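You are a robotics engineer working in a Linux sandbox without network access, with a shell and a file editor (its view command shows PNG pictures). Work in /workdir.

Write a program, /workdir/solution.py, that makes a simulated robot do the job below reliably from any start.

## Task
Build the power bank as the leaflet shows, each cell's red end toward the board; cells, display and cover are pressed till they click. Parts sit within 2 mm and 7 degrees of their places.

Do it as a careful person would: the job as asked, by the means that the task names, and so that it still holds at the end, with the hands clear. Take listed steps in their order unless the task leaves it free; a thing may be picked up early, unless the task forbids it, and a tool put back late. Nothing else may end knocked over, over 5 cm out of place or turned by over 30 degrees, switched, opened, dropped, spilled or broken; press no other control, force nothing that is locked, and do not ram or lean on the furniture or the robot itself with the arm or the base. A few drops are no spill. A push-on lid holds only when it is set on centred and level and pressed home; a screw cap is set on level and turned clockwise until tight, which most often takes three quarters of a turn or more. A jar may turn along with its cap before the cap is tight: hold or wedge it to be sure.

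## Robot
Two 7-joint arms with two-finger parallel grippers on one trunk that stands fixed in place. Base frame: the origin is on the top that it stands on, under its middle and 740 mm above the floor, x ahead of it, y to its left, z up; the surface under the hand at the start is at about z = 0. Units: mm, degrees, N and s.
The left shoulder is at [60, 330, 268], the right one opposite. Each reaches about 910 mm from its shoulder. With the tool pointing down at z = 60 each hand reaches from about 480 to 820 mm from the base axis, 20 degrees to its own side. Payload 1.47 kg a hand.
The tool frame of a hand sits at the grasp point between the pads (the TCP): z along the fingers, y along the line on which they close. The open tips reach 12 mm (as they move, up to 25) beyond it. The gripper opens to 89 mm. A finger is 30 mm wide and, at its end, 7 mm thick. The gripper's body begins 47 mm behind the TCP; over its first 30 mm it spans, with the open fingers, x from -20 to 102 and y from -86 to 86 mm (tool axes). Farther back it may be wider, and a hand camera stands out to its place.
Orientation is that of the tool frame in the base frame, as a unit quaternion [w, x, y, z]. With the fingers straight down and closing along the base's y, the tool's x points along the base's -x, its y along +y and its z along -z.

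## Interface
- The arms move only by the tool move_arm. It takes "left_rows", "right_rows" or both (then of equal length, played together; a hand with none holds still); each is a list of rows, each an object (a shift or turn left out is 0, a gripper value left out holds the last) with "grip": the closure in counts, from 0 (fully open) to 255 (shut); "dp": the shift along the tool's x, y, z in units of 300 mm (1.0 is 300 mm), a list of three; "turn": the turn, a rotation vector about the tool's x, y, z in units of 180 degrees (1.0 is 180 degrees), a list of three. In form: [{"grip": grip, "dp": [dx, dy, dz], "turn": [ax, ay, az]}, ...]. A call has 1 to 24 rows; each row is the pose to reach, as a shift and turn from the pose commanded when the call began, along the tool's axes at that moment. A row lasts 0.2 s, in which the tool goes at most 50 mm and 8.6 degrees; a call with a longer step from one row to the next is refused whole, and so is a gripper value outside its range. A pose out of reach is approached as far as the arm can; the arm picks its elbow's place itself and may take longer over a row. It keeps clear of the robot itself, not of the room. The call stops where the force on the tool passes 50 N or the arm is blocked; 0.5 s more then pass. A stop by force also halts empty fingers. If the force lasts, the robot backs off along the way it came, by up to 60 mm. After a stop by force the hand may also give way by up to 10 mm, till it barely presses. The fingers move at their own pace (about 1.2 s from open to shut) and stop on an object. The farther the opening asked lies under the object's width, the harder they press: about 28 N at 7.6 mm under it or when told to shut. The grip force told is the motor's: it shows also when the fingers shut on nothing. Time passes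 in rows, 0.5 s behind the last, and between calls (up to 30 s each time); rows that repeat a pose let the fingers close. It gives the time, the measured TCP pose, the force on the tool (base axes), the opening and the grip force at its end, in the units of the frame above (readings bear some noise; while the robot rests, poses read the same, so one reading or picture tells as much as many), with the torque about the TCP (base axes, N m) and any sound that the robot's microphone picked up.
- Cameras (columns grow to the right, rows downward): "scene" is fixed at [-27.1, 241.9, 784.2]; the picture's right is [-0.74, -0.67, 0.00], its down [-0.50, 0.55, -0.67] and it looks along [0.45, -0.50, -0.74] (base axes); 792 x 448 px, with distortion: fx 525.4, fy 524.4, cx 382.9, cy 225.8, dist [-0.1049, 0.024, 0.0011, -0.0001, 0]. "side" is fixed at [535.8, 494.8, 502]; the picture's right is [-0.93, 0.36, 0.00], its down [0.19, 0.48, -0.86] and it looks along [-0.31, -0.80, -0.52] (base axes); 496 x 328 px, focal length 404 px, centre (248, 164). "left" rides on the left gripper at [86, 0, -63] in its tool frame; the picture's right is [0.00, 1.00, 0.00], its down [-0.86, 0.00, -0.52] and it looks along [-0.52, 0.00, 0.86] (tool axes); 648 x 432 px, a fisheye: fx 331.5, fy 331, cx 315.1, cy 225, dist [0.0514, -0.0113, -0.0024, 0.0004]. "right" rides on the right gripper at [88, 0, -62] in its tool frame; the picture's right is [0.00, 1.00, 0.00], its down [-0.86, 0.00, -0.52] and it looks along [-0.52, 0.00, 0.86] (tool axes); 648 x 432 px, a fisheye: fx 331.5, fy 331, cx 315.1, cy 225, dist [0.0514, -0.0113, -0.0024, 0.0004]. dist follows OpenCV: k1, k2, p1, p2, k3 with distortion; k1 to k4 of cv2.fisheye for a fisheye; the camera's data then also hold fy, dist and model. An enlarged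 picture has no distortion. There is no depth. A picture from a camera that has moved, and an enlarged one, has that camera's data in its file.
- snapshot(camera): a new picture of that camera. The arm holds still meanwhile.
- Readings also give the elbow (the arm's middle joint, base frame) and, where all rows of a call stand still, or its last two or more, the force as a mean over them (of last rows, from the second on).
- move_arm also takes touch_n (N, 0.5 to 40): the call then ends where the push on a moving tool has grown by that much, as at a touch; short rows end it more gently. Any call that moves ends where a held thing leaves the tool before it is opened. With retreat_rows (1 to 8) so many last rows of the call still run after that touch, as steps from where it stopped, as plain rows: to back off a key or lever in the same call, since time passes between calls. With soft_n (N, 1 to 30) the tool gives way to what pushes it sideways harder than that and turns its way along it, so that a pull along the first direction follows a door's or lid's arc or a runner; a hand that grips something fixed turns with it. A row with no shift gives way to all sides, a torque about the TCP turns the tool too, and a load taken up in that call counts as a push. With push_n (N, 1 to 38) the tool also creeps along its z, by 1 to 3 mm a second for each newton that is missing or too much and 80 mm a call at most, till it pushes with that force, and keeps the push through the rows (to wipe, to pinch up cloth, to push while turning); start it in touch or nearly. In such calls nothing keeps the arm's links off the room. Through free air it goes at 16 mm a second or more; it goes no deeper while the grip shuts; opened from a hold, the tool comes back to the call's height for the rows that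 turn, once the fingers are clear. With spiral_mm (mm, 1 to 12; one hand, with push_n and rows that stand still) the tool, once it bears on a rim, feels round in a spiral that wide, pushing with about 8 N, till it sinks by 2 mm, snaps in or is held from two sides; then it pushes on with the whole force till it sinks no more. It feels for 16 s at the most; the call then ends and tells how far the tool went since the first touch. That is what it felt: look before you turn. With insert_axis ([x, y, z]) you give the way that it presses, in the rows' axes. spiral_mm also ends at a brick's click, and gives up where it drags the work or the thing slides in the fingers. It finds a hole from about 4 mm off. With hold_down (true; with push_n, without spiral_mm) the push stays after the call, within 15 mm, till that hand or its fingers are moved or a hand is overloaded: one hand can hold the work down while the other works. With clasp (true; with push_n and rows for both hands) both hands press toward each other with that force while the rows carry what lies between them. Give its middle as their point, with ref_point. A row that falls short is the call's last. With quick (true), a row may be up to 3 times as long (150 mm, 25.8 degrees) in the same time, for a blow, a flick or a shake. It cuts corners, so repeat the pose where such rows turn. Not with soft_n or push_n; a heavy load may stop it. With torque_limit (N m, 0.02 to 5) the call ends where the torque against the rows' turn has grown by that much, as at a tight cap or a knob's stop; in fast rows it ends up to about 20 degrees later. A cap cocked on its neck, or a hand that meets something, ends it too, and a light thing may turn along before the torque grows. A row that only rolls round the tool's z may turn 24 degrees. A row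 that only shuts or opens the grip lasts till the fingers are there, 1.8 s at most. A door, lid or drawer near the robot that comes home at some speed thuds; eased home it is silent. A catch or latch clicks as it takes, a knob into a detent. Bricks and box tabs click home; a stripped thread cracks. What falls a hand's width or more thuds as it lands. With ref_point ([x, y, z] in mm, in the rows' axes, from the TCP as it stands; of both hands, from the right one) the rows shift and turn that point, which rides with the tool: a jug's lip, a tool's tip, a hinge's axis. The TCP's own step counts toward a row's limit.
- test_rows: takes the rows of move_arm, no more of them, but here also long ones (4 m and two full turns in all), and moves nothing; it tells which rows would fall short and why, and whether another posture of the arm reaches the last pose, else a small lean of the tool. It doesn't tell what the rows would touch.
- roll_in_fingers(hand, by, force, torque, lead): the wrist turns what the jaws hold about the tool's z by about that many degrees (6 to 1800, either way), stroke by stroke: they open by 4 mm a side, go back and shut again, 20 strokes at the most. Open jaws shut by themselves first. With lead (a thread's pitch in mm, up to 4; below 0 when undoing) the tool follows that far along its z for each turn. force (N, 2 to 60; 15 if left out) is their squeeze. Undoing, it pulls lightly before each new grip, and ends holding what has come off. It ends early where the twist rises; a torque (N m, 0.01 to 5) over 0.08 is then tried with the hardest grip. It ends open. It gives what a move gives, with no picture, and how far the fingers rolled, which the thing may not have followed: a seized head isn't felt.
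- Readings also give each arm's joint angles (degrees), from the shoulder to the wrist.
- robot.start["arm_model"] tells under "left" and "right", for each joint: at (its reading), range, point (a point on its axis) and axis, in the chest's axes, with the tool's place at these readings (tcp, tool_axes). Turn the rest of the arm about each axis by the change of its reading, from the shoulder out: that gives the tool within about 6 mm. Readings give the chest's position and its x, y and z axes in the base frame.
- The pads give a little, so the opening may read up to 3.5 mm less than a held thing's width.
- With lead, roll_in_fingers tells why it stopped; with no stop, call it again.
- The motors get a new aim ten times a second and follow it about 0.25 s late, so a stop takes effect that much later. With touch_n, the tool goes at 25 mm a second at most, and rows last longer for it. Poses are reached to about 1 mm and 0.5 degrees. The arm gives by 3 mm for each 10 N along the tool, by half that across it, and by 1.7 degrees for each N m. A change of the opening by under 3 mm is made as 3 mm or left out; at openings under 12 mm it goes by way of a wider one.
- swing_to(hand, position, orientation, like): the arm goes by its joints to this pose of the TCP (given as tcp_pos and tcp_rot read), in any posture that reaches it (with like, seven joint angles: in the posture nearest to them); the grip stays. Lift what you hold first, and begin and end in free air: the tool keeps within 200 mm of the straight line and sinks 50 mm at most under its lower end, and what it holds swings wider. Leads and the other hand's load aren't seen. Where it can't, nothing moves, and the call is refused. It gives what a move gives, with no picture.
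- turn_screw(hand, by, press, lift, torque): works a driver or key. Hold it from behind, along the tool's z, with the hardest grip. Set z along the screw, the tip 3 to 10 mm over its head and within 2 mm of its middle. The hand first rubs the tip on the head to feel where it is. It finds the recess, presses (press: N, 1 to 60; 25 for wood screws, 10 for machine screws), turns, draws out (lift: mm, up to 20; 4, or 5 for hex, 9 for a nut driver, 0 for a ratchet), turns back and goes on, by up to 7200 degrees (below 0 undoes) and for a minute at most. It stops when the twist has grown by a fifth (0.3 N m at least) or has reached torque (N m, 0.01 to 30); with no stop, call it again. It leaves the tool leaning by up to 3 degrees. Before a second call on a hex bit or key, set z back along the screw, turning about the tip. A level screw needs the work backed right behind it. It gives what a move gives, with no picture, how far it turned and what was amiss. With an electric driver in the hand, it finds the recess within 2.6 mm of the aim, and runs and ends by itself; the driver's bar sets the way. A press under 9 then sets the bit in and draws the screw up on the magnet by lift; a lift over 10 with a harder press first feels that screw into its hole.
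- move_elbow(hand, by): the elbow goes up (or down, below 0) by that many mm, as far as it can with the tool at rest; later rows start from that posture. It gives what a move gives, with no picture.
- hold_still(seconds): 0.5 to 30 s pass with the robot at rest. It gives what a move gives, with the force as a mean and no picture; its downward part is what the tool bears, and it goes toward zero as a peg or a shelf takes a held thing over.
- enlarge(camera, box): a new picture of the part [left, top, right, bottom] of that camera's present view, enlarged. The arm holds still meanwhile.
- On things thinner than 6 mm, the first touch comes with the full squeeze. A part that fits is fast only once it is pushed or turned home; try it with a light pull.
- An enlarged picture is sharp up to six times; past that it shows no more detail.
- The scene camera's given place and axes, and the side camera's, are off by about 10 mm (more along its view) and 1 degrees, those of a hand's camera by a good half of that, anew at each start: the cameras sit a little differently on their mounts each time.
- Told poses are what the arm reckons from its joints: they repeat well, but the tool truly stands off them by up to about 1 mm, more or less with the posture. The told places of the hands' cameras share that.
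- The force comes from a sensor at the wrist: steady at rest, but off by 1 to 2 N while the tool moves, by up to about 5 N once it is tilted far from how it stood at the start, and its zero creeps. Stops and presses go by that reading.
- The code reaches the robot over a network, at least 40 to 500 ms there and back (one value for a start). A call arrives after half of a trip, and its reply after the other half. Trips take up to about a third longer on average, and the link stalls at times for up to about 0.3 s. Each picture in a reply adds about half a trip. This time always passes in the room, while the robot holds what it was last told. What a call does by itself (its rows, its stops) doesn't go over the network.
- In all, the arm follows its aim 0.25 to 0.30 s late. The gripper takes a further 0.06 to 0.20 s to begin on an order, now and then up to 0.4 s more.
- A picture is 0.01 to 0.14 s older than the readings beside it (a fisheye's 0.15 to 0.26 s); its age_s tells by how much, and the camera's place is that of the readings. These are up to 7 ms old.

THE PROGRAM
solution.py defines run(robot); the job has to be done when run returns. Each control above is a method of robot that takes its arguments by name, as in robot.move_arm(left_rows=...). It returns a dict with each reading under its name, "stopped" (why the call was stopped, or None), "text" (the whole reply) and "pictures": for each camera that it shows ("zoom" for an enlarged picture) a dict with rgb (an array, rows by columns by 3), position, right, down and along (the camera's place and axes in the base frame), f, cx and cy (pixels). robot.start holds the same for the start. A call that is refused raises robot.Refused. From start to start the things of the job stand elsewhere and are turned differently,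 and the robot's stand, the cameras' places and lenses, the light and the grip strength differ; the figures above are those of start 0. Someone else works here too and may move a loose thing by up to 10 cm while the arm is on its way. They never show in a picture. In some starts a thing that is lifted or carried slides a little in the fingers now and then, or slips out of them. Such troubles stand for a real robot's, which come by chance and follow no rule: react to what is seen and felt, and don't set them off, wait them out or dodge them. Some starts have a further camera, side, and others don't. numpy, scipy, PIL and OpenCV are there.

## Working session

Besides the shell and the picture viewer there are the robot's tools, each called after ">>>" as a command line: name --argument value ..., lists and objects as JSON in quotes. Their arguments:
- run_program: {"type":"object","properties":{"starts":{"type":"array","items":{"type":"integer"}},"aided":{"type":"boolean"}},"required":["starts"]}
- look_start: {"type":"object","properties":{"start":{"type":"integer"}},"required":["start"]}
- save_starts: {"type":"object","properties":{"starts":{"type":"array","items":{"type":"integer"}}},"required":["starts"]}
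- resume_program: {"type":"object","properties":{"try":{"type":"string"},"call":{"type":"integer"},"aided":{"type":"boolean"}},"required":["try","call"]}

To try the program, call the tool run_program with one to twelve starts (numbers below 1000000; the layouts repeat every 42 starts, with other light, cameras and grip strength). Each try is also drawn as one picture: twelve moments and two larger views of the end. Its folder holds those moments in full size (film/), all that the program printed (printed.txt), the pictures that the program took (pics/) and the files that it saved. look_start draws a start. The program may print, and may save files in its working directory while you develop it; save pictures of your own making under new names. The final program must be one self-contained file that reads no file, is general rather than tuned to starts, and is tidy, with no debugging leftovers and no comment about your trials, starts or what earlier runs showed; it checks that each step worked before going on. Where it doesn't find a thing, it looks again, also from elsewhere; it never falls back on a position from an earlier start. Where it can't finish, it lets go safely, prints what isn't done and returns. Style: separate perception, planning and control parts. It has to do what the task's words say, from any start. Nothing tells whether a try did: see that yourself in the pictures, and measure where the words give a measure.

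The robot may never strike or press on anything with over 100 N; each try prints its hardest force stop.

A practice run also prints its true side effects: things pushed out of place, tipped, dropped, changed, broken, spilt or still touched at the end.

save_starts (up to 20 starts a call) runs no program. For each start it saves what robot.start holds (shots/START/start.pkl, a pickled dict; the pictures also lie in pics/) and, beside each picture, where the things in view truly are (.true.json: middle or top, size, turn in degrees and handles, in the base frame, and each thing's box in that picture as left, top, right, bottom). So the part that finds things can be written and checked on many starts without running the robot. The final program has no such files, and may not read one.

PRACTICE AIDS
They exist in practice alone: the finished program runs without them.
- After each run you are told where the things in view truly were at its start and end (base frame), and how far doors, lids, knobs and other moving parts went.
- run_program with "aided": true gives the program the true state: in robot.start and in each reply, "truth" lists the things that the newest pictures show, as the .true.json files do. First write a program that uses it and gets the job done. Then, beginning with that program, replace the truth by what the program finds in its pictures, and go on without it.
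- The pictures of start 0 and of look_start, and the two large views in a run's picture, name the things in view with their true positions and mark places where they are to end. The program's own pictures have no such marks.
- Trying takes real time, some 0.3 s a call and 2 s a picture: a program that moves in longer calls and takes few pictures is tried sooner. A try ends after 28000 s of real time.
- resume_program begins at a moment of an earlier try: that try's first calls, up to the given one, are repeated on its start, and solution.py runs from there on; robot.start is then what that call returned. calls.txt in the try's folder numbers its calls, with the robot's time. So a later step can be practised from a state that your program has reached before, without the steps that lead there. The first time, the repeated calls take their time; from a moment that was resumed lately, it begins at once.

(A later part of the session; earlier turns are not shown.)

```bash
cd /workdir && sed -n 8,62p runs/027_start6/log.txt | cut -c1-170; grep -h -B1 "swing_to" runs/02[4-7]_*/log.txt | grep -v "^--" | sed 's/.*F \[[^]]*\]//' | paste - - | cut -c1-150 | head -70
```

```text
  snapshot p2 (300.0 -90.0 299.9 | -180.0 0.4 45.0)
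  fit p3 scan case span 8 q 0.80 n 648 (272.1 -150.6 -0.3 | -0.0 -0.8 1.1) d [-1.9 -0.4 -1.8 -0.  -0.8  0.6]
  fit p3 scan case span 8 q 0.97 n 648 (272.1 -150.6 -0.5 | 0.1 -1.8 1.5) d [-1.9 -0.5 -2.   0.2 -1.8  1. ]
< sweep 1.5s leaflet 0.00 None
  #11 move_arm 10 {}  [ 303.2 -124.   208.1] w 88.8 F [ 0.1  0.2 -0.2]   [  1 -26  32 140  19  72  46] 
  #12 move_arm 10 {}  [ 306.9 -158.2  117.5] w 88.8 F [ 0.5  0.2 -0.3]   [-14 -12  43 144  17  64 111] 
  #13 move_arm 1 {}  [ 307.2 -161.4  107.6] w 88.8 F [ 0.3  0.  -0.4]    
  #14 hold_still 0 {}  [ 307.2 -161.4  107.4] w 88.8 F [ 0.3  0.1 -0.5]    
  fit p4 calibrate case span 16 q 0.97 n 630 (264.4 -143.4 1.2 | -0.5 -1.2 1.7) d [-8.4  6.3 -1.5 -0.7  0.7  0.2]
  #16 move_arm 10 {}  [ 320.2 -110.9  103.8] w 88.8 F [ 0.1  0.  -0.4]   [ -5  -8  42 144  14  52  60] 
  #17 move_arm 10 {}  [332.3 -60.2 100.7] w 88.8 F [-0.1  0.1 -0.4]   [  3  -4  42 144   6  41   7] 
  #18 move_arm 2 {}  [334.9 -50.2 100.1] w 88.8 F [-0.2 -0.1  0.1]    
  #19 swing_to 0 {}  [334.9 -49.9 100. ] w 88.8 F [ 0.   0.  -0.3]   [ 19  -3  26 143   2  39  -2] [ 31.  -3.  15. 143.   1.  39.  -1.]
  #20 move_arm 10 {}  [311.2 -74.1 101.6] w 88.8 F [ 0.3  0.1 -0.4]   [ 20   1  30 137 -10  56  77] 
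  #21 move_arm 10 {}  [285.7 -98.3 102.2] w 88.8 F [ 0.3  0.4 -0.4]   [ 26   8  29 131 -17  73 152] 
  #22 move_arm 2 {}  [ 281.4 -102.7  102.6] w 88.8 F [ 0.5  0.3 -0.4]    
  #23 hold_still 0 {}  [ 281.4 -102.8  102.6] w 88.8 F [ 0.4  0.3 -0.5]    
  fit p5 calibrate case span 16 q 0.97 n 739 (264.3 -145.0 -1.5 | -0.5 -1.2 1.4) d [-0.2 -1.6 -2.6  0.  -0.  -0.2]
  #25 move_arm 10 {}  [ 239.3 -122.   102.1] w 88.8 F [-0.3  0.3  0. ]   [ 37 -21  34 161 -24  50 127] 
  #26 move_arm 2 {}  [ 231.8 -126.   103.1] w 88.8 F [-0.6  0.4  0.1]    
  #27 hold_still 0 {}  [ 231.9 -125.9  103. ] w 88.8 F [-0.5  0.3  0. ]    
  fit p6 calibrate case span 16 q 0.97 n 739 (265.1 -149.2 -1.5 | -0.4 -1.9 1.5) d [ 0.6 -4.2 -0.1  0.1 -0.7  0. ]
  #29 move_arm 10 {}  [319.1 -62.1 100.7] w 88.8 F [-0.3  0.1 -0.2]   [ 45  -7   3 148  -9  38  22] 
  #30 move_arm 2 {}  [334.4 -50.1 100.1] w 88.8 F [ 0.   0.2 -0.2]    
  #31 swing_to 0 {}  [335.5 -50.1 100.1] w 88.8 F [ 0.   0.1 -0.1]   [ 45  -2   0 143   0  39   0] [ 31.  -3.  15. 143.   1.  39.  -1.]
!! board: there is no clear way
  #32 move_arm 10 {}  [306.6 -73.9  98.9] w 88.8 F [ 0.2  0.4 -0.2]   [ 46   0   5 138 -10  55  77] 
  #33 move_arm 10 {}  [277.7 -97.1  98.6] w 88.8 F [ 0.4  0.5 -0.2]   [ 49   6   7 132 -15  71 150] 
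  #34 move_arm 2 {}  [ 272.5 -102.5   98.2] w 88.8 F [ 0.3  0.4 -0.4]    
  #35 hold_still 0 {}  [ 272.5 -102.7   98.2] w 88.8 F [ 0.3  0.4 -0.4]    
  fit p7 calibrate case span 16 q 0.97 n 739 (264.4 -144.9 -1.8 | -0.5 -1.2 1.5) d [-0.6  4.3 -0.2 -0.1  0.7  0. ]
  #37 move_arm 6 {}  [ 299.7 -139.   103.5] w 88.8 F [ 0.5  0.7 -0.8]    
  #38 hold_still 0 {}  [ 299.4 -138.6  103.6] w 88.8 F [ 0.3  0.3 -0.4]    
  fit p8 calibrate case span 16 q 0.91 n 643 (263.1 -146.2 0.8 | -0.5 -1.3 1.8) d [-1.3 -1.3  2.5 -0.  -0.1  0.3]
  #40 move_arm 10 {}  [321.2 -86.1 101.7] w 88.8 F [ 0.5  0.5 -0.1]   [ 43  -4   0 142   1  50  42] 
  #41 move_arm 7 {}  [334.2 -50.6  99.7] w 88.8 F [-0.4 -0.2 -0.8]    
  #42 swing_to 0 {}  [334.6 -49.6  99.5] w 88.8 F [ 0.   0.2 -0.5]   [ 45  -2   1 143   0  39   0] [ 31.  -3.  15. 143.   1.  39.  -1.]
!! board: there is no clear way
  #43 move_arm 10 {}  [ 317.5 -101.4  102.7] w 88.8 F [ 0.1  0.4 -0.4]   [ 38  -6   1 145   7  49  57] 
  #44 move_arm 10 {}  [ 299.8 -151.6  105.1] w 88.8 F [ 0.5  0.3 -0.4]   [ 30  -7   1 145  10  60 116] 
  #45 move_arm 1 {}  [ 296.9 -156.5  105.8] w 88.8 F [ 0.2  0.2 -0.7]    
  #46 hold_still 0 {}  [ 297.1 -156.6  105. ] w 88.8 F [ 0.3  0.3 -0.7]    
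  fit p9 calibrate case span 16 q 0.97 n 618 (264.0 -143.5 1.0 | -0.6 -1.1 1.7) d [ 1.   2.7  0.3 -0.   0.2 -0.1]
  #48 move_arm 6 {}  [270.1 -99.4 100.4] w 88.8 F [ 0.3  0.4 -0.4]    
  #49 hold_still 0 {}  [270.1 -99.5 100.3] w 88.8 F [ 0.5  0.3 -0.2]    
  fit p10 calibrate case span 16 q 0.97 n 739 (264.0 -145.0 -1.8 | -0.5 -1.2 1.4) d [-0.1 -1.5 -2.8  0.  -0.1 -0.2]
  #51 move_arm 10 {}  [ 228.7 -119.6  101.3] w 88.8 F [-0.4  0.2  0.3]   [ 52 -19  21 161 -29  52 132] 
  #52 move_arm 2 {}  [ 221.4 -123.3  100. ] w 88.8 F [-0.5  0.3  0.5]    
  #53 hold_still 0 {}  [ 221.6 -123.6  100. ] w 88.8 F [-0.5  0.1  0.2]    
  fit p11 calibrate case span 16 q 0.97 n 698 (265.3 -149.5 -1.8 | -0.5 -1.8 1.5) d [ 1.1 -4.5 -0.1  0.  -0.6  0. ]
  #55 move_arm 10 {}  [316.4 -61.2 100.2] w 88.8 F [ 0.   0.  -0.2]   [ 57  -7  -9 148 -11  38  24] 
  #56 move_arm 2 {}  [334.9 -50.6 100.1] w 88.8 F [ 0.1  0.1 -0.3]    
  #57 swing_to 0 {}  [335.  -50.  100.1] w 88.8 F [ 0.   0.  -0.2]   [ 36  -3   9 143   0  39  -1] [ 31.  -3.  15. 143.   1.  39.  -1.]
  #58 move_arm 4 {}  [ 272.7 -135.7  111. ] w 88.8 F [ 0.   0.1 -0.2]    
  #59 hold_still 0 {}  [ 273.  -135.4  110.9] w 88.8 F [ 0.1  0.2 -0.2]    
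   [-11  -4  57 143   6  39  -4] 	   [ 62  -2 -16 143  -1  39   1] [ 66.  -3. -20. 143.  -1.  39.   1.]
   [ 62  -2 -16 143  -1  40   0] 	   [-34 -14  80 143  21  42 -16] [-36. -16.  82. 142.  23.  42. -17.]
   [  0  -3  46 143   4  39  -2] 	   [ 28  -3  18 143   1  39  -1] [ 30.  -3.  15. 143.   1.  39.  -1.]
   [ 27  -2  19 143   1  40  -1] 	   [  5  -4  41 144   3  39  -2] [ -5.  -4.  50. 143.   5.  39.  -3.]
   [-10  -4  56 143   5  40  -4] 	   [ 17  -3  28 143   2  39  -1] [ 30.  -3.  15. 143.   1.  39.  -1.]
    	   [ -6  -4  51 143   5  39  -4] [ -5.  -4.  50. 143.   5.  39.  -4.]
   [ -1  -4  46 143   5  40  -4] 	   [ 63  -2 -17 143  -1  39   1] [ 66.  -3. -20. 143.  -1.  39.   1.]
   [ 36  -2  10 143   1  40  -1] 	   [-35 -14  81 143  21  42 -16] [-36. -16.  82. 142.  23.  42. -18.]
   [  1  -3  45 143   4  39  -3] 	   [-35 -14  81 142  22  42 -16] [-36. -16.  82. 142.  23.  42. -18.]
   [ 18  -3  28 143   2  39  -1] 	   [-35 -14  81 142  21  42 -16] [-36. -16.  82. 142.  23.  42. -18.]
   [ 24  -3  22 143   2  40  -2] 	   [-34 -14  80 143  21  42 -16] [-36. -16.  82. 142.  23.  42. -18.]
   [ -2  -3  47 143   4  40  -3] 	   [ -2  -3  47 143   4  40  -4] [ -5.  -4.  50. 143.   5.  39.  -4.]
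   [ 15  -3  31 143   3  39  -2] 	   [ -4  -4  49 143   5  40  -4] [ -5.  -4.  50. 143.   5.  39.  -4.]
   [ 17  -2  29 143   2  39  -1] 	   [-36 -14  82 142  21  42 -16] [-36. -16.  82. 142.  23.  42. -18.]
    	   [ -5  -4  51 143   5  39  -4] [ -5.  -4.  50. 143.   5.  39.  -4.]
   [ 24  -3  22 144   2  39  -1] 	   [-35 -14  81 143  21  42 -16] [-36. -16.  82. 142.  24.  42. -18.]
    	   [ -1  -3  46 143   4  39  -3] [ -5.  -4.  50. 143.   5.  39.  -4.]
   [ 23  -3  23 143   1  39  -1] 	   [-35 -14  81 142  21  42 -16] [-36. -16.  82. 142.  24.  42. -18.]
    	   [ -4  -4  50 143   5  39  -4] [ -5.  -4.  50. 143.   5.  39.  -4.]
   [ 22  -3  24 143   2  39  -2] 	   [-35 -14  81 142  21  42 -16] [-36. -16.  82. 142.  24.  42. -18.]
    	   [ -7  -4  52 143   5  40  -4] [ -5.  -4.  50. 143.   5.  39.  -4.]
   [ 23  -3  23 144   2  39  -2] 	   [-35 -14  81 142  21  42 -16] [-36. -16.  82. 142.  24.  42. -18.]
    	   [-34 -14  80 143  21  42 -16] [-36. -16.  82. 142.  24.  42. -18.]
   [ 28  -2  18 143   1  39  -1] 	   [ 52  -2  -7 143   0  39   0] [ 66.  -3. -20. 143.  -1.  39.   1.]
    	   [ 47  -2  -1 143   0  40   1] [ 31.  -3.  15. 143.   1.  39.  -1.]
    	   [ 30  -2  15 143   1  39  -1] [ 31.  -3.  15. 143.   1.  39.  -1.]
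    	   [ -4  -4  50 143   5  39  -4] [ -5.  -4.  50. 143.   5.  39.  -4.]
    	   [  4  -3  41 143   4  40  -3] [ -5.  -4.  50. 143.   5.  39.  -4.]
    	   [  0  -4  46 143   4  39  -3] [ -5.  -4.  50. 143.   5.  39.  -4.]
    	   [  4  -3  42 143   4  39  -3] [ -5.  -4.  50. 143.   5.  39.  -4.]
    	   [-34 -14  80 143  21  42 -16] [-36. -16.  82. 142.  23.  42. -18.]
    	   [ -4  -4  50 143   5  39  -4] [ -5.  -4.  50. 143.   5.  39.  -3.]
    	   [ -2  -4  48 143   4  40  -3] [ -5.  -4.  50. 143.   5.  39.  -3.]
    	   [ 28  -2  17 143   1  39   0] [ 31.  -3.  15. 143.   1.  39.  -1.]
    	   [ 24  -3  22 143   2  39  -1] [ 31.  -3.  15. 143.   1.  39.  -1.]
    	   [  6  -3  40 143   3  39  -2] [ -5.  -4.  50. 143.   5.  39.  -4.]
    	   [ 27  -3  18 143   2  39  -1] [ 31.  -3.  15. 143.   1.  39.  -1.]
    	   [ -2  -4  48 143   4  39  -3] [ -5.  -4.  50. 143.   5.  39.  -4.]
    	   [ 29  -3  16 143   2  39  -1] [ 31.  -3.  15. 143.   1.  39.  -1.]
    	   [ 30  -3  16 143   1  40  -1] [ 31.  -3.  15. 143.   1.  39.  -1.]
   [ 43  -2   3 143   0  40   0] 	   [ 43  -2   3 143   0  40   0] [ 31.  -3.  15. 143.   1.  39.  -1.]
    	   [ 43  -2   3 143   0  40   0] [ 31.  -3.  15. 143.   1.  39.  -1.]
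    	   [ 42  -3   3 144   0  39   0] [ 31.  -3.  15. 143.   1.  39.  -1.]
    	   [ 41  -2   4 143   0  40   0] [ 31.  -3.  15. 143.   1.  39.  -1.]
    	   [ 40  -2   5 143   1  39  -1] [ 31.  -3.  15. 143.   1.  39.  -1.]
    	   [  6  -3  40 143   4  39  -3] [ -5.  -4.  50. 143.   5.  39.  -4.]
    	   [ 28  -3  18 143   1  39  -1] [ 30.  -3.  15. 143.   1.  39.  -1.]
   [ 13  -3  32 144   3  39  -2] 	   [ 29  -3  16 143   1  39  -1] [ 30.  -3.  15. 143.   1.  39.  -1.]
    	   [ 19  -3  26 143   2  39  -2] [ 31.  -3.  15. 143.   1.  39.  -1.]
    	   [ 45  -2   0 143   0  39   0] [ 31.  -3.  15. 143.   1.  39.  -1.]
    	   [ 45  -2   1 143   0  39   0] [ 31.  -3.  15. 143.   1.  39.  -1.]
    	   [ 36  -3   9 143   0  39  -1] [ 31.  -3.  15. 143.   1.  39.  -1.]
    	   [ -6  -4  51 143   5  39  -4] [ -5.  -4.  50. 143.   5.  39.  -4.]
    	   [ -5  -4  51 143   5  39  -4] [ -5.  -4.  50. 143.   5.  39.  -4.]
    	   [ 27  -3  19 143   1  39  -1] [ 31.  -3.  15. 143.   1.  39.  -1.]
    	   [ 64  -3 -19 143  -1  40   1] [ 66.  -3. -20. 143.  -1.  39.   1.]
    	   [ 29  -3  16 143   2  39  -1] [ 31.  -3.  15. 143.   1.  39.  -1.]
    	   [ -1  -4  47 143   4  39  -3] [ -5.  -4.  50. 143.   5.  39.  -4.]
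    	   [ 19  -3  26 143   2  39  -1] [ 31.  -3.  15. 143.   1.  39.  -1.]
    	   [ -1  -4  47 143   4  40  -4] [ -5.  -4.  50. 143.   5.  39.  -4.]
    	   [ 27  -3  18 144   2  39  -1] [ 31.  -3.  15. 143.   1.  39.  -1.]
    	   [ 36  -3   9 143   1  39  -1] [ 31.  -3.  15. 143.   1.  39.  -1.]
```

```bash
cd /workdir && sed -n 425,445p runs/027_start6/log.txt | cut -c1-200; echo; sed -n 575,625p runs/027_start6/log.txt | grep -v hold_still | cut -c1-200
```

```text
  #292 move_arm 4 {}  [ 235.6 -149.6   85.8] w 23.1 F [ 0.4  0.6 -0.2]    
  #293 hold_still 0 {}  [ 235.9 -149.6   85.6] w 23.1 F [ 0.3  0.6 -0.1]    
  fit p87 refit cell span 3 q 0.72 n 198 (245.6 -158.2 20.1 | -0.0 -0.0 2.1) d [-0.8  0.4 -0.3  0.  -0.   0.2]
  fit p87 refit cell span 3 q 0.89 n 207 (246.7 -158.2 19.8 | -0.1 -1.9 2.3) d [ 0.3  0.4 -0.5  0.  -0.4  0.4]
  fit p88 refit case span 3 q 0.94 n 376 (268.1 -146.7 1.3 | 0.0 -1.4 2.0) d [ 0.8  0.1 -1.1  0.1  0.1  0.1]
  fit p88 refit case span 3 q 0.93 n 377 (268.2 -146.6 1.2 | 0.5 -1.4 2.0) d [ 0.8  0.2 -1.2  0.5  0.1  0.1]
rests_on cell [-0.6  0.3  7.9 -0.1 -0.5  0.4] True
< place 1.3s 
rests_on cell [-0.6  0.3  7.9 -0.1 -0.5  0.4] True
> press_home cell(246.7 -158.2 19.8 | -0.1 -1.9 2.3)
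  #296 move_arm 1 {} grip 255 [ 235.8 -149.6   85.6] w 0.0 F [ 0.4  0.6 -0.1]    
  #297 move_arm 9 {}  [ 246.2 -158.8   65.1] w 0.0 F [ 0.4  0.7 -0.3]   [  40  -26    4  172    2   32 -140] 
  #298 move_arm 2 {}  [ 246.3 -158.7   56.3] w 0.0 F [0.5 0.6 0. ]    
  #299 move_arm 13 {'touch_n': 15}  [ 246.8 -158.4   45.7] w 0.0 F [0.  0.3 1.5] snap stopped in row 12 (right hand): the force on the tool change [  40  -20    4  173    1   26 -140] 
  #300 move_arm 5 {}  [ 241.3 -160.8   79.1] w 0.0 F [ 0.6  0.6 -0.3]  stopped in row 5 (right hand): the arm was blocked (forearm   
!! cell: stopped in row 5 (right hand): the arm was blocked (forearm on something outside); the commanded pose is now the measured one
> review
  #301 move_arm 1 {} grip 0 [ 241.3 -160.8   79.2] w 88.8 F [ 0.7  0.6 -0.2]    
  #302 move_arm 10 {}  [ 236.1 -149.9  109.1] w 88.8 F [ 0.3  0.9 -0.3]   [ 26 -37  23 168  19  48 -81] 
  #303 hold_still 0 {}  [ 236.1 -149.8  108.9] w 88.8 F [ 0.4  0.5 -0.3]    
  fit p89 refit case span 3 q 0.95 n 446 (268.2 -147.3 1.1 | 0.1 -1.5 2.0) d [ 0.1 -0.6 -0.2  0.1 -0.1  0.1]

< fetch 0.6s 
> place cell
  #382 move_arm 10 {}  [ 377.1 -193.2   69.3] w 17.9 F [ 0.4  0.7 -0.4]   [ 46  -7 -23 155  -6  31  32] 
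  #383 move_arm 3 {}  [ 321.1 -134.7   70.8] w 17.9 F [ 0.3  0.4 -0.5]    
  fit p106 refit_held cell span 0 q 0.63 n 207 (321.9 -133.8 50.1 | 0.4 -1.8 2.2) d [-0.3  0.7 -0.6  0.  -0.6 -0. ]
  fit p106 refit_held cell span 2 q 0.63 n 207 (321.9 -133.8 50.1 | 0.4 -1.8 2.2) d [-0.3  0.7 -0.6  0.  -0.6 -0. ]
  fit p106 refit_held cell span 10 q 0.63 n 207 (321.9 -133.8 50.1 | 0.4 -1.8 2.2) d [-0.3  0.7 -0.6 -0.  -0.6 -0. ]
  fit p107 refit case span 3 q 0.87 n 329 (270.9 -146.9 1.0 | 0.1 -1.5 2.5) d [-1.5  0.4 -1.2 -0.1 -0.2  0.1]
  fit p107 refit case span 3 q 0.86 n 310 (270.8 -147.0 0.9 | -0.1 -1.5 2.5) d [-1.6  0.3 -1.3 -0.3 -0.1  0.1]
  #387 move_arm 2 {}  [ 320.1 -133.6   57.9] w 17.9 F [ 0.4  0.9 -0.4]    
  fit p108 refit_held cell span 0 q 0.65 n 207 (321.1 -133.3 37.9 | -0.0 -1.7 2.7) d [ 0.4 -0.3  0.4  0.  -0.1 -0. ]
  fit p108 refit_held cell span 2 q 0.65 n 207 (321.1 -133.3 37.9 | -0.0 -1.7 2.7) d [ 0.4 -0.3  0.4  0.  -0.1 -0. ]
  fit p108 refit_held cell span 10 q 0.65 n 207 (321.1 -133.3 37.9 | -0.0 -1.7 2.7) d [ 0.4 -0.3  0.4  0.  -0.1 -0. ]
  fit p109 refit case span 3 q 0.90 n 346 (271.2 -147.0 1.0 | -0.0 -1.6 2.6) d [-1.3 -0.3 -1.3 -0.1 -0.   0. ]
  fit p109 refit case span 3 q 0.90 n 345 (271.1 -147.1 0.9 | -0.3 -1.5 2.6) d [-1.4 -0.3 -1.4 -0.3  0.   0. ]
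  #391 move_arm 2 {}  [ 321.1 -134.8   53.3] w 17.9 F [ 0.4  0.9 -0.4]    
  #392 move_arm 3 {'touch_n': 4.0}  [ 321.  -133.3   49.4] w 17.9 F [ 0.6  0.9 -0.4]    
  #393 move_arm 1 {} grip 189 [ 321.  -133.2   49.4] w 22.8 F [ 0.5  0.9 -0.1]    
  #394 move_arm 4 {}  [ 319.7 -133.1   94.5] w 22.8 F [ 0.5  0.9 -0.2]    
  fit p110 refit cell span 3 q 0.74 n 158 (324.5 -132.9 23.3 | 0.0 -0.0 2.0) d [ 2.9  0.5  1.  -0.  -0.  -0.6]
  fit p110 refit cell span 3 q 0.78 n 207 (321.9 -133.0 23.0 | 0.0 -5.9 2.3) d [ 0.3  0.5  0.7 -0.  -4.3 -0.3]
  fit p110 refit cell span 12 q 0.73 n 159 (324.7 -132.9 23.4 | 0.0 -0.0 2.0) d [ 3.   0.5  1.1 -0.  -0.  -0.6]
  fit p110 refit cell span 12 q 0.78 n 207 (321.9 -133.0 23.0 | 0.0 -5.9 2.3) d [ 0.3  0.5  0.7 -0.  -4.3 -0.3]
  fit p111 refit case span 3 q 0.90 n 493 (270.8 -146.8 1.0 | -0.0 -1.5 2.6) d [-2.   0.  -1.4 -0.   0.   0. ]
  fit p111 refit case span 3 q 0.90 n 492 (270.7 -146.9 0.8 | -0.1 -1.5 2.5) d [-2.1  0.  -1.6 -0.1  0.1 -0. ]
rests_on cell [ 3.6  0.3  8.3  0.   1.5 -0.6] False
!! cell: the cell lies askew
> review
  #398 move_arm 1 {} grip 0 [ 319.6 -133.1   94.1] w 88.8 F [ 0.5  0.8 -0.3]    
  #399 move_arm 1 {}  [ 336.8 -132.1  109.7] w 88.8 F [ 0.4  1.1 -0.1]    
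  fit p112 refit case span 3 q 0.94 n 686 (271.1 -146.9 1.1 | 0.0 -1.5 2.5) d [-1.  -0.2 -1.3  0.1 -0.  -0. ]
  fit p112 refit case span 3 q 0.94 n 686 (270.9 -146.9 0.9 | 0.0 -1.5 2.5) d [-1.2 -0.2 -1.4  0.   0.1 -0. ]
  fit p113 refit cell span 3 q 0.72 n 162 (325.5 -133.0 24.0 | -0.0 -0.0 2.0) d [ 1.  -0.1  0.8 -0.  -0.   0. ]
  fit p113 refit cell span 3 q 0.76 n 207 (322.5 -133.1 23.6 | -0.0 -6.3 2.3) d [-2.1 -0.1  0.3 -0.  -6.3  0.3]
  fit p113 refit cell span 12 q 0.72 n 162 (325.5 -133.0 24.0 | -0.0 -0.0 2.0) d [ 1.  -0.1  0.8 -0.  -0.   0. ]
  fit p113 refit cell span 12 q 0.76 n 207 (322.5 -133.1 23.6 | -0.0 -6.3 2.3) d [-2.1 -0.1  0.3 -0.  -6.3  0.3]
< review 0.8s 
rests_on cell [ 4.4  0.3  9.  -0.   1.5 -0.5] False
> fetch cell
> plan cell(325.5 -133.0 24.0 | -0.0 -0.0 2.0)
< plan 0.1s cost 15 open 29.4 swing False (325.3 -127.7 43.8 | 165.0 -0.0 2.0)
  #403 move_arm 1 {} grip 171 [ 336.5 -132.1  109.6] w 29.6 F [ 0.5  1.1 -0.1]    
  #404 move_arm 3 {}  [ 325.2 -114.    96.2] w 29.6 F [ 0.6  1.2 -0.2]    
  fit p114 refit cell span 3 q 0.76 n 154 (323.9 -132.6 22.2 | 0.0 -0.0 0.5) d [-1.6  0.5 -1.8 -0.  -0.  -1.5]
  fit p114 refit cell span 3 q 0.72 n 202 (321.3 -132.8 21.7 | -0.1 -4.7 2.1) d [-4.2  0.4 -2.3 -0.1 -4.7  0.1]
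  fit p115 refit case span 3 q 0.74 n 559 (270.8 -146.8 0.8 | 0.0 -1.5 2.5) d [-1.5 -0.  -1.6 -0.   0.  -0. ]
```

```bash
cd /workdir && grep -n "!!" runs/027_start9/log.txt | cut -c1-100; awk '/not on the cell/{f=NR} {a[NR]=$0} END{for(i=f-22;i<f+75;i++)print i": "a[i]}' runs/027_start9/log.txt | grep -v hold_still | cut -c1-190
```

```text
324:!! cell: the fingers shut at 10 mm, not on the cell
417:!! cell: there is no clear way
419:!! cell: stopped in row 2 (right hand): the arm was blocked (upper arm on something outside); th
421:!! cell: stopped in row 2 (right hand): the arm was blocked (upper arm on something outside); th
423:!! cell: stopped in row 2 (right hand): the arm was blocked (upper arm on something outside); th
425:!! cell: stopped in row 2 (right hand): the arm was blocked (upper arm on something outside); th
427:!! cell: stopped in row 2 (right hand): the arm was blocked (upper arm on something outside); th
432:!! cell: stopped in row 3 (right hand): the arm was blocked (upper arm on something outside); th
437:!! cell: stopped in row 3 (right hand): the arm was blocked (upper arm on something outside); th
442:!! cell: stopped in row 3 (right hand): the arm was blocked (upper arm on something outside); th
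478:!! cell: the cell lies askew
552:!! The power bank is built.
302:   #197 move_arm 2 {}  [ 273.6 -115.8   66.6] w 0.0 F [-0.3 -0.1 -0.4]    
303:   #198 move_arm 2 {}  [ 273.6 -115.8   57.8] w 0.0 F [ 0.   0.1 -0.3]    
304:   #199 move_arm 13 {'touch_n': 15}  [ 274.6 -115.3   47.1] w 0.0 F [-0.9 -0.8  1.5] snap stopped in row 13 (right hand): the force on the tool change [ 35  -9  10 163   3  27 -46] 
305:   #200 move_arm 5 {}  [ 273.1 -116.3   89.6] w 0.0 F [ 0.   0.  -0.2]    
306: < press_home 0.3s 
307: > fetch cell
308: > plan cell(71.4 -199.2 10.5 | -0.0 2.3 -48.4)
309: < plan 2.3s None
310: > plan cell(263.4 -420.5 8.7 | 0.0 0.0 -165.9)
311: < plan 0.3s cost 6 open 29.4 swing False (264.2 -420.3 30.7 | 180.0 10.0 14.1)
312:   #201 move_arm 1 {} grip 171 [ 273.  -116.4   89.2] w 28.8 F [ 0.   0.  -0.3]    
313:   #202 move_arm 10 {}  [ 308.1 -257.1   87.8] w 28.8 F [ 0.1 -0.2 -0.1]   [ 15 -25   1 166   1  43 -22] 
314:   #203 move_arm 6 {}  [ 272.7 -418.2   85.3] w 28.8 F [-0.1  0.1 -0.6]    
316:   fit p59 refit cell span 3 q 0.86 n 207 (264.6 -419.9 9.1 | 0.0 0.0 -165.9) d [-1.3 -0.3  0.4  0.   0.   0. ]
317:   fit p59 refit cell span 3 q 0.84 n 207 (264.8 -419.9 9.3 | 0.0 0.2 -165.9) d [-1.5 -0.3  0.6 -0.   0.2  0. ]
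318: > plan cell(264.6 -419.9 9.1 | 0.0 0.0 -165.9)
319: < plan 0.4s cost 3 open 29.4 swing False (272.4 -417.9 29.5 | 180.0 -0.0 14.1)
320:   #206 move_arm 4 {}  [ 272.1 -417.8   51.6] w 28.8 F [-0.1  0.2 -0.2]    
321:   #207 move_arm 9 {'touch_n': 4.0}  [ 272.4 -418.3   29.1] w 28.8 F [-0.2 -0.1 -0.3]   [-11 -20 -17 177 -15  23 -27] 
322:   #208 move_arm 1 {} grip 228 [ 272.3 -418.3   29.1] w 10.0 F [-0.1  0.  -0.1]    
323:   #209 move_arm 1 {} grip 171 [ 272.3 -418.3   29.1] w 28.8 F [-0.1  0.1  0.1]    
324: !! cell: the fingers shut at 10 mm, not on the cell
325:   #210 move_arm 3 {}  [ 272.4 -418.    64. ] w 28.8 F [-0.2 -0.1 -0.5]    
326: > review
327:   #211 move_arm 10 {}  [ 330.1 -149.9  101. ] w 28.8 F [-0.2  0.1 -0.1]   [ 23 -16  11 156   5  39   0] 
328:   #212 move_arm 4 {}  [335.1 -49.8 100. ] w 28.8 F [-0.3  0.1 -0.2]    
329:   #213 move_arm 1 {} grip 0 [335.1 -50.2  99.9] w 88.8 F [ 0.   0.  -0.2]    
330:   #214 move_arm 10 {}  [ 330.8 -323.8  109. ] w 88.8 F [-0.4  0.1  0. ]   [  8 -30  -8 166  -5  44 -41] 
331:   #215 move_arm 4 {}  [ 272.5 -409.9  109.7] w 88.8 F [0.  0.  0.2]    
333:   fit p60 refit cell span 3 q 0.00 n 171 (265.3 -419.7 9.1 | 0.0 0.0 -165.9) d [-0.7  0.   0.   0.   0.   0. ]
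334:   fit p60 refit cell span 3 q 0.00 n 171 (265.3 -419.7 9.1 | 0.0 0.0 -165.9) d [-0.7  0.   0.   0.   0.   0. ]
335:   fit p60 refit cell span 12 q 0.22 n 171 (250.4 -426.1 9.8 | 0.0 -0.0 -166.1) d [15.3  2.6  0.7  0.  -0.  -0.2]
336:   fit p60 refit cell span 12 q 0.23 n 171 (250.2 -426.8 7.7 | 0.1 -4.3 -167.5) d [15.7  3.2 -1.4  0.  -4.3 -1.6]
337: > sweep
338:   snapshot p61 (273.0 -410.0 109.8 | 179.8 0.5 46.1)
339:   fit p62 scan cell span 8 q 0.99 n 207 (198.1 -439.3 9.4 | 0.0 0.0 -165.9) d [-0.6  2.2 -1.1 -0.   0.   7.3]
340: < sweep 0.2s leaflet 0.79 (537.1 -90.5 0.0 | 0.0 0.0 -90.5)
341: < review 0.9s 
342: > fetch cell
343: > plan cell(71.4 -199.2 10.5 | -0.0 2.3 -48.4)
344: < plan 2.4s None
345: > plan cell(198.1 -439.3 9.4 | 0.0 0.0 -165.9)
346: < plan 0.3s cost 21 open 29.4 swing False (222.3 -433.3 32.0 | 180.0 20.0 14.1)
347:   #220 move_arm 1 {} grip 171 [ 273.  -410.   109.7] w 28.8 F [ 0.   0.3 -0.1]    
348:   #221 move_arm 6 {}  [ 240.7 -429.5   84.3] w 28.8 F [-0.2  0.2  0.3]    
350:   fit p63 refit cell span 3 q 0.84 n 207 (198.4 -439.6 9.2 | -0.0 -0.0 -165.9) d [-0.2  0.3 -0.2 -0.  -0.   0. ]
351:   fit p63 refit cell span 3 q 0.86 n 207 (197.9 -439.7 8.9 | -0.0 -0.3 -165.9) d [ 0.3  0.3 -0.5 -0.  -0.3  0. ]
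352: > plan cell(198.4 -439.6 9.2 | -0.0 -0.0 -165.9)
353: < plan 0.1s cost 21 open 29.4 swing False (222.5 -433.5 31.9 | -180.0 20.0 14.1)
354:   #224 move_arm 4 {}  [ 229.  -431.2   52.3] w 28.8 F [-0.4 -0.1  0.2]    
355:   #225 move_arm 9 {'touch_n': 4.0}  [ 223.3 -433.9   31.5] w 28.8 F [-0.5  0.  -0.5]   [-15 -16  -9 170 -21  43 -19] 
356:   #226 move_arm 1 {} grip 228 [ 223.2 -433.8   31.3] w 18.0 F [-0.1  0.1 -0.3]    
357:   #227 move_arm 2 {}  [ 223.1 -433.7   53.8] w 18.0 F [-0.2  0.2 -0.8]    
358: < fetch 2.9s 
359: > place cell
360:   #228 move_arm 10 {}  [ 244.5 -229.    67.9] w 18.0 F [-0.2 -0.1 -0.7]   [ 26 -24  13 168  -6  49 -29] 
361:   #229 move_arm 3 {}  [ 250.4 -160.8   67.2] w 18.0 F [-0.6 -0.1 -1. ]    
363:   fit p64 refit_held cell span 0 q 0.68 n 207 (249.9 -186.1 45.1 | 0.3 -0.6 -90.4) d [-0.7 -0.4  0.3 -0.  -0.5  0.1]
364:   fit p64 refit_held cell span 2 q 0.68 n 207 (249.9 -186.1 45.1 | 0.3 -0.6 -90.4) d [-0.7 -0.4  0.3 -0.  -0.5  0.1]
365:   fit p64 refit_held cell span 10 q 0.67 n 207 (249.9 -186.1 45.1 | 0.3 -0.6 -90.4) d [-0.7 -0.4  0.3 -0.  -0.5  0.1]
366:   fit p65 refit case span 3 q 0.84 n 489 (262.0 -136.8 3.0 | 0.2 -0.1 -90.5) d [ 0.1 -0.1 -0.2 -0.2  0.1  0. ]
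367:   fit p65 refit case span 3 q 0.85 n 489 (262.0 -136.7 3.0 | -0.2 -0.0 -90.5) d [ 0.  -0.1 -0.1 -0.6  0.1  0. ]
368:   #233 move_arm 2 {}  [ 250.9 -162.6   53.6] w 18.0 F [-0.3  0.  -0.8]    
370:   fit p66 refit_held cell span 0 q 0.69 n 207 (251.0 -187.6 31.0 | 0.3 -0.1 -90.4) d [ 0.9  0.3 -0.7 -0.  -0.2  0.1]
371:   fit p66 refit_held cell span 2 q 0.70 n 207 (251.0 -187.6 31.0 | 0.3 -0.1 -90.4) d [ 0.9  0.3 -0.7 -0.  -0.2  0.1]
372:   fit p66 refit_held cell span 10 q 0.24 n 207 (250.9 -191.8 25.5 | 0.3 5.5 -90.6) d [ 5.1  0.2 -6.3 -0.   5.5 -0.2]
373:   fit p67 refit case span 3 q 0.82 n 452 (262.3 -136.7 2.8 | 0.2 -0.1 -90.5) d [-0.1  0.2 -0.2 -0.  -0.   0. ]
374:   fit p67 refit case span 3 q 0.82 n 450 (262.3 -136.7 2.8 | 0.2 -0.1 -90.5) d [-0.1  0.2 -0.2 -0.1 -0.   0. ]
375:   #237 move_arm 2 {}  [ 250.8 -161.2   49.7] w 18.0 F [-0.2 -0.1 -0.8]    
376:   #238 move_arm 4 {'touch_n': 4.0}  [ 250.9 -161.2   45. ] w 18.0 F [-0.2  0.1 -0.6]    
377:   #239 move_arm 1 {} grip 189 [ 251.4 -161.1   44.8] w 23.2 F [-0.2  0.1  0. ]    
378:   #240 move_arm 4 {}  [ 250.8 -146.2   87.2] w 23.2 F [-0.8 -0.2 -0.1]    
380:   fit p68 refit cell span 3 q 0.82 n 201 (251.0 -186.5 22.4 | 0.0 0.0 -90.5) d [-0.1  0.3  1.   0.   0.  -0. ]
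381:   fit p68 refit cell span 3 q 0.86 n 201 (251.1 -185.2 22.3 | 0.2 2.0 -90.5) d [-1.4  0.3  1.  -0.   2.1 -0. ]
382:   fit p69 refit case span 3 q 0.90 n 533 (262.3 -136.1 3.1 | 0.1 -0.1 -90.5) d [-0.6  0.1  0.3 -0.  -0.  -0. ]
383:   fit p69 refit case span 3 q 0.91 n 532 (262.3 -136.1 3.2 | -0.0 -0.1 -90.5) d [-0.6  0.   0.3 -0.2 -0.  -0. ]
384: rests_on cell [ 0.5  0.3  8.  -0.1  0.1  0. ] True
385: < place 1.2s 
386: rests_on cell [ 0.5  0.3  8.  -0.1  0.1  0. ] True
387: > press_home cell(251.0 -186.5 22.4 | 0.0 0.0 -90.5)
388:   #244 move_arm 1 {} grip 255 [ 250.9 -146.4   87.3] w 0.0 F [-0.5  0.2 -0.3]    
389:   #245 move_arm 9 {}  [ 251.2 -185.5   66.5] w 0.0 F [ 0.2  0.1 -0.1]   [ 28 -29  12 174  10  35 -29] 
390:   #246 move_arm 2 {}  [ 251.  -185.7   57.9] w 0.0 F [-0.1 -0.3  0.1]    
391:   #247 move_arm 13 {'touch_n': 15}  [ 251.6 -185.1   47.3] w 0.0 F [-0.5  0.   0.3] snap stopped in row 12 (right hand): the force on the tool change [ 28 -24  13 175  10  29 -29] 
392:   #248 move_arm 5 {}  [ 250.6 -185.7   88.9] w 0.0 F [-0.2 -0.1 -0.5]    
393: < press_home 0.6s 
394: > fetch cell
395: > plan cell(71.4 -199.2 10.5 | -0.0 2.3 -48.4)
396: < plan 2.6s None
397: > shift cell(71.4 -199.2 10.5 | -0.0 2.3 -48.4)
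398: > plan cell(71.4 -199.2 10.5 | -0.0 2.3 -48.4)
```

```bash
cd /workdir && grep -n "!!" runs/027_start16/log.txt | cut -c1-100; awk '/no clear way/&&!f{f=NR} {a[NR]=$0} END{for(i=f-16;i<f+60;i++)print i": "a[i]}' runs/027_start16/log.txt | grep -v hold_still | cut -c1-190
```

```text
177:!! board: the board lies askew
338:!! cell: there is no clear way
351:!! cell: there is no clear way
364:!! cell: there is no clear way
378:!! cell: there is no clear way
392:!! cell: there is no clear way
588:!! The power bank is built.
322: rests_on cell [-0.8  0.   8.7 -0.2 -1.8 -0.6] True
323: < place 1.0s 
324: rests_on cell [-0.8  0.   8.7 -0.2 -1.8 -0.6] True
325: > press_home cell(183.7 36.2 22.2 | 0.0 -3.6 -75.7)
326:   #205 move_arm 1 {} grip 255 [194.5  29.   90.2] w 0.0 F [-0.2 -0.1  0.3]    
327:   #206 move_arm 3 {}  [183.8  36.6  66.4] w 0.0 F [-0.2  0.   0.3]    
328:   #207 move_arm 2 {}  [184.   36.4  57.2] w 0.0 F [-0.6 -0.1  0.4]    
329:   #208 move_arm 13 {'touch_n': 15}  [185.   37.2  45.4] w 0.0 F [-0.2 -0.8  2.3] snap stopped in row 13 (right hand): the force on the tool change [ 58   6  13 145  -5  31 -30] 
330:   #209 move_arm 5 {}  [182.7  35.7  88.9] w 0.0 F [-0.3  0.2  0.2]    
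331: < press_home 0.3s 
332: > fetch cell
333: > plan cell(248.7 -359.0 12.3 | -0.0 -0.7 -179.6)
334: < plan 0.4s cost 6 open 29.4 swing True (249.8 -359.0 34.3 | -180.0 10.7 0.4)
335:   #210 move_arm 9 {}  [336.1 -49.6 101.1] w 0.0 F [-0.5 -0.1  0. ]   [ 43  -2   3 143   0  40   0] 
336:   #211 swing_to 0 {}  [334.9 -50.2  99.9] w 0.0 F [ 0.  -0.1  0.4]   [ 43  -2   3 143   0  40   0] [ 31.  -3.  15. 143.   1.  39.  -1.]
337:   #212 move_arm 1 {} grip 171 [334.9 -50.1 100. ] w 28.7 F [-0.4 -0.2  0.4]    
338: !! cell: there is no clear way
339: > review
340:   #213 move_arm 1 {} grip 0 [334.9 -50.1  99.9] w 88.5 F [ 0.  -0.2  0.3]    
341:   #214 move_arm 1 {}  [343.1 -41.  109.5] w 88.5 F [-0.1 -0.1  0.5]    
343:   fit p66 refit cover span 3 q 1.00 n 159 (346.2 -145.6 4.1 | 0.0 0.0 87.4) d [ 2.8 -0.2  2.4  0.   0.   0. ]
344: < review 0.4s 
345: > fetch cell
346: > plan cell(248.7 -359.0 12.3 | -0.0 -0.7 -179.6)
347: < plan 0.4s cost 6 open 29.4 swing True (249.8 -359.0 34.3 | -180.0 10.7 0.4)
348:   #217 move_arm 1 {}  [335.8 -50.1 100.1] w 88.5 F [-0.1  0.3  0.1]    
349:   #218 swing_to 0 {}  [334.6 -49.8 100.2] w 88.5 F [-0.2 -0.1  0.2]   [ 43  -2   3 143   0  40   0] [ 31.  -3.  15. 143.   1.  39.  -1.]
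350:   #219 move_arm 1 {} grip 171 [334.8 -49.7 100.2] w 28.7 F [-0.4 -0.2  0.4]    
351: !! cell: there is no clear way
352: > review
353:   #220 move_arm 1 {} grip 0 [334.9 -49.8 100.1] w 88.9 F [-0.4 -0.5  0.2]    
354:   #221 move_arm 3 {}  [318.1 -65.6 107.9] w 88.9 F [-0.7 -0.4 -0.2]    
356:   fit p67 refit cover span 3 q 0.99 n 140 (345.5 -146.0 3.8 | -0.0 0.0 87.4) d [-0.5  0.7 -0.3 -0.   0.   0. ]
357: < review 0.4s 
358: > fetch cell
359: > plan cell(248.7 -359.0 12.3 | -0.0 -0.7 -179.6)
360: < plan 0.4s cost 6 open 29.4 swing True (249.8 -359.0 34.3 | -180.0 10.7 0.4)
361:   #224 move_arm 3 {}  [335.4 -50.9  99.6] w 88.9 F [-0.7  0.   0.2]    
362:   #225 swing_to 0 {}  [335.4 -50.7  99.7] w 88.9 F [-0.5 -0.5  0.1]   [ 42  -3   3 144   0  39   0] [ 31.  -3.  15. 143.   1.  39.  -1.]
363:   #226 move_arm 1 {} grip 171 [335.1 -49.8 100.6] w 28.7 F [-0.2  0.1  0.4]    
364: !! cell: there is no clear way
365: > review
366:   #227 move_arm 1 {} grip 0 [335.  -49.8 100.5] w 88.9 F [-0.5  0.1  0.4]    
367:   #228 move_arm 5 {}  [336.6 -37.7 108.8] w 88.9 F [-0.6 -0.1  0.1]    
369:   fit p68 refit cover span 3 q 0.89 n 358 (345.9 -145.2 4.4 | 0.0 0.0 87.4) d [ 0.8 -0.4  0.7  0.   0.   0. ]
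370:   fit p68 refit cover span 3 q 0.89 n 358 (345.9 -145.7 4.0 | -0.1 0.2 87.4) d [ 0.4 -0.4  0.2 -0.1  0.2  0. ]
371: < review 0.5s 
372: > fetch cell
373: > plan cell(248.7 -359.0 12.3 | -0.0 -0.7 -179.6)
374: < plan 0.4s cost 6 open 29.4 swing True (249.8 -359.0 34.3 | -180.0 10.7 0.4)
375:   #231 move_arm 6 {}  [335.2 -50.4  99.7] w 88.9 F [-0.5  0.1  0.2]    
376:   #232 swing_to 0 {}  [335.2 -50.2  99.8] w 88.9 F [-0.5  0.1  0.1]   [ 41  -2   4 143   0  40   0] [ 31.  -3.  15. 143.   1.  39.  -1.]
377:   #233 move_arm 1 {} grip 171 [335.2 -50.2  99.7] w 29.0 F [-0.2 -0.2  0.3]    
378: !! cell: there is no clear way
379: > review
380:   #234 move_arm 1 {} grip 0 [335.2 -50.2  99.6] w 88.9 F [-0.6  0.1  0.3]    
381:   #235 move_arm 5 {}  [346.8 -47.6 109.3] w 88.9 F [-0.4 -0.1  0.2]    
383:   fit p69 refit cover span 3 q 0.89 n 358 (346.3 -145.5 4.4 | -0.0 0.0 87.4) d [-0.2 -0.3 -0.1 -0.   0.  -0.1]
384:   fit p69 refit cover span 3 q 0.96 n 358 (346.1 -145.6 4.1 | 0.1 0.2 87.5) d [-0.3 -0.2 -0.3  0.1  0.2  0. ]
385: < review 0.4s 
386: > fetch cell
387: > plan cell(248.7 -359.0 12.3 | -0.0 -0.7 -179.6)
388: < plan 0.4s cost 6 open 29.4 swing True (249.8 -359.0 34.3 | -180.0 10.7 0.4)
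389:   #238 move_arm 5 {}  [335.1 -49.9 101.2] w 88.9 F [-0.3  0.   0.4]    
390:   #239 swing_to 0 {}  [334.8 -50.   99.7] w 88.9 F [-0.1  0.3  0.4]   [ 40  -2   5 143   1  39  -1] [ 31.  -3.  15. 143.   1.  39.  -1.]
391:   #240 move_arm 1 {} grip 171 [334.9 -50.   99.8] w 29.7 F [-0.3  0.   0.6]    
392: !! cell: there is no clear way
393: > review
394:   #241 move_arm 1 {} grip 0 [334.9 -50.   99.7] w 88.9 F [-0.1 -0.2  0.5]    
395:   #242 move_arm 6 {}  [331.1 -72.4 107.6] w 88.9 F [0.  0.1 0.1]    
397:   fit p70 refit cover span 3 q 1.00 n 286 (345.9 -145.7 4.1 | -0.0 0.0 87.5) d [-0.2  0.2 -0.  -0.   0.  -0. ]
```

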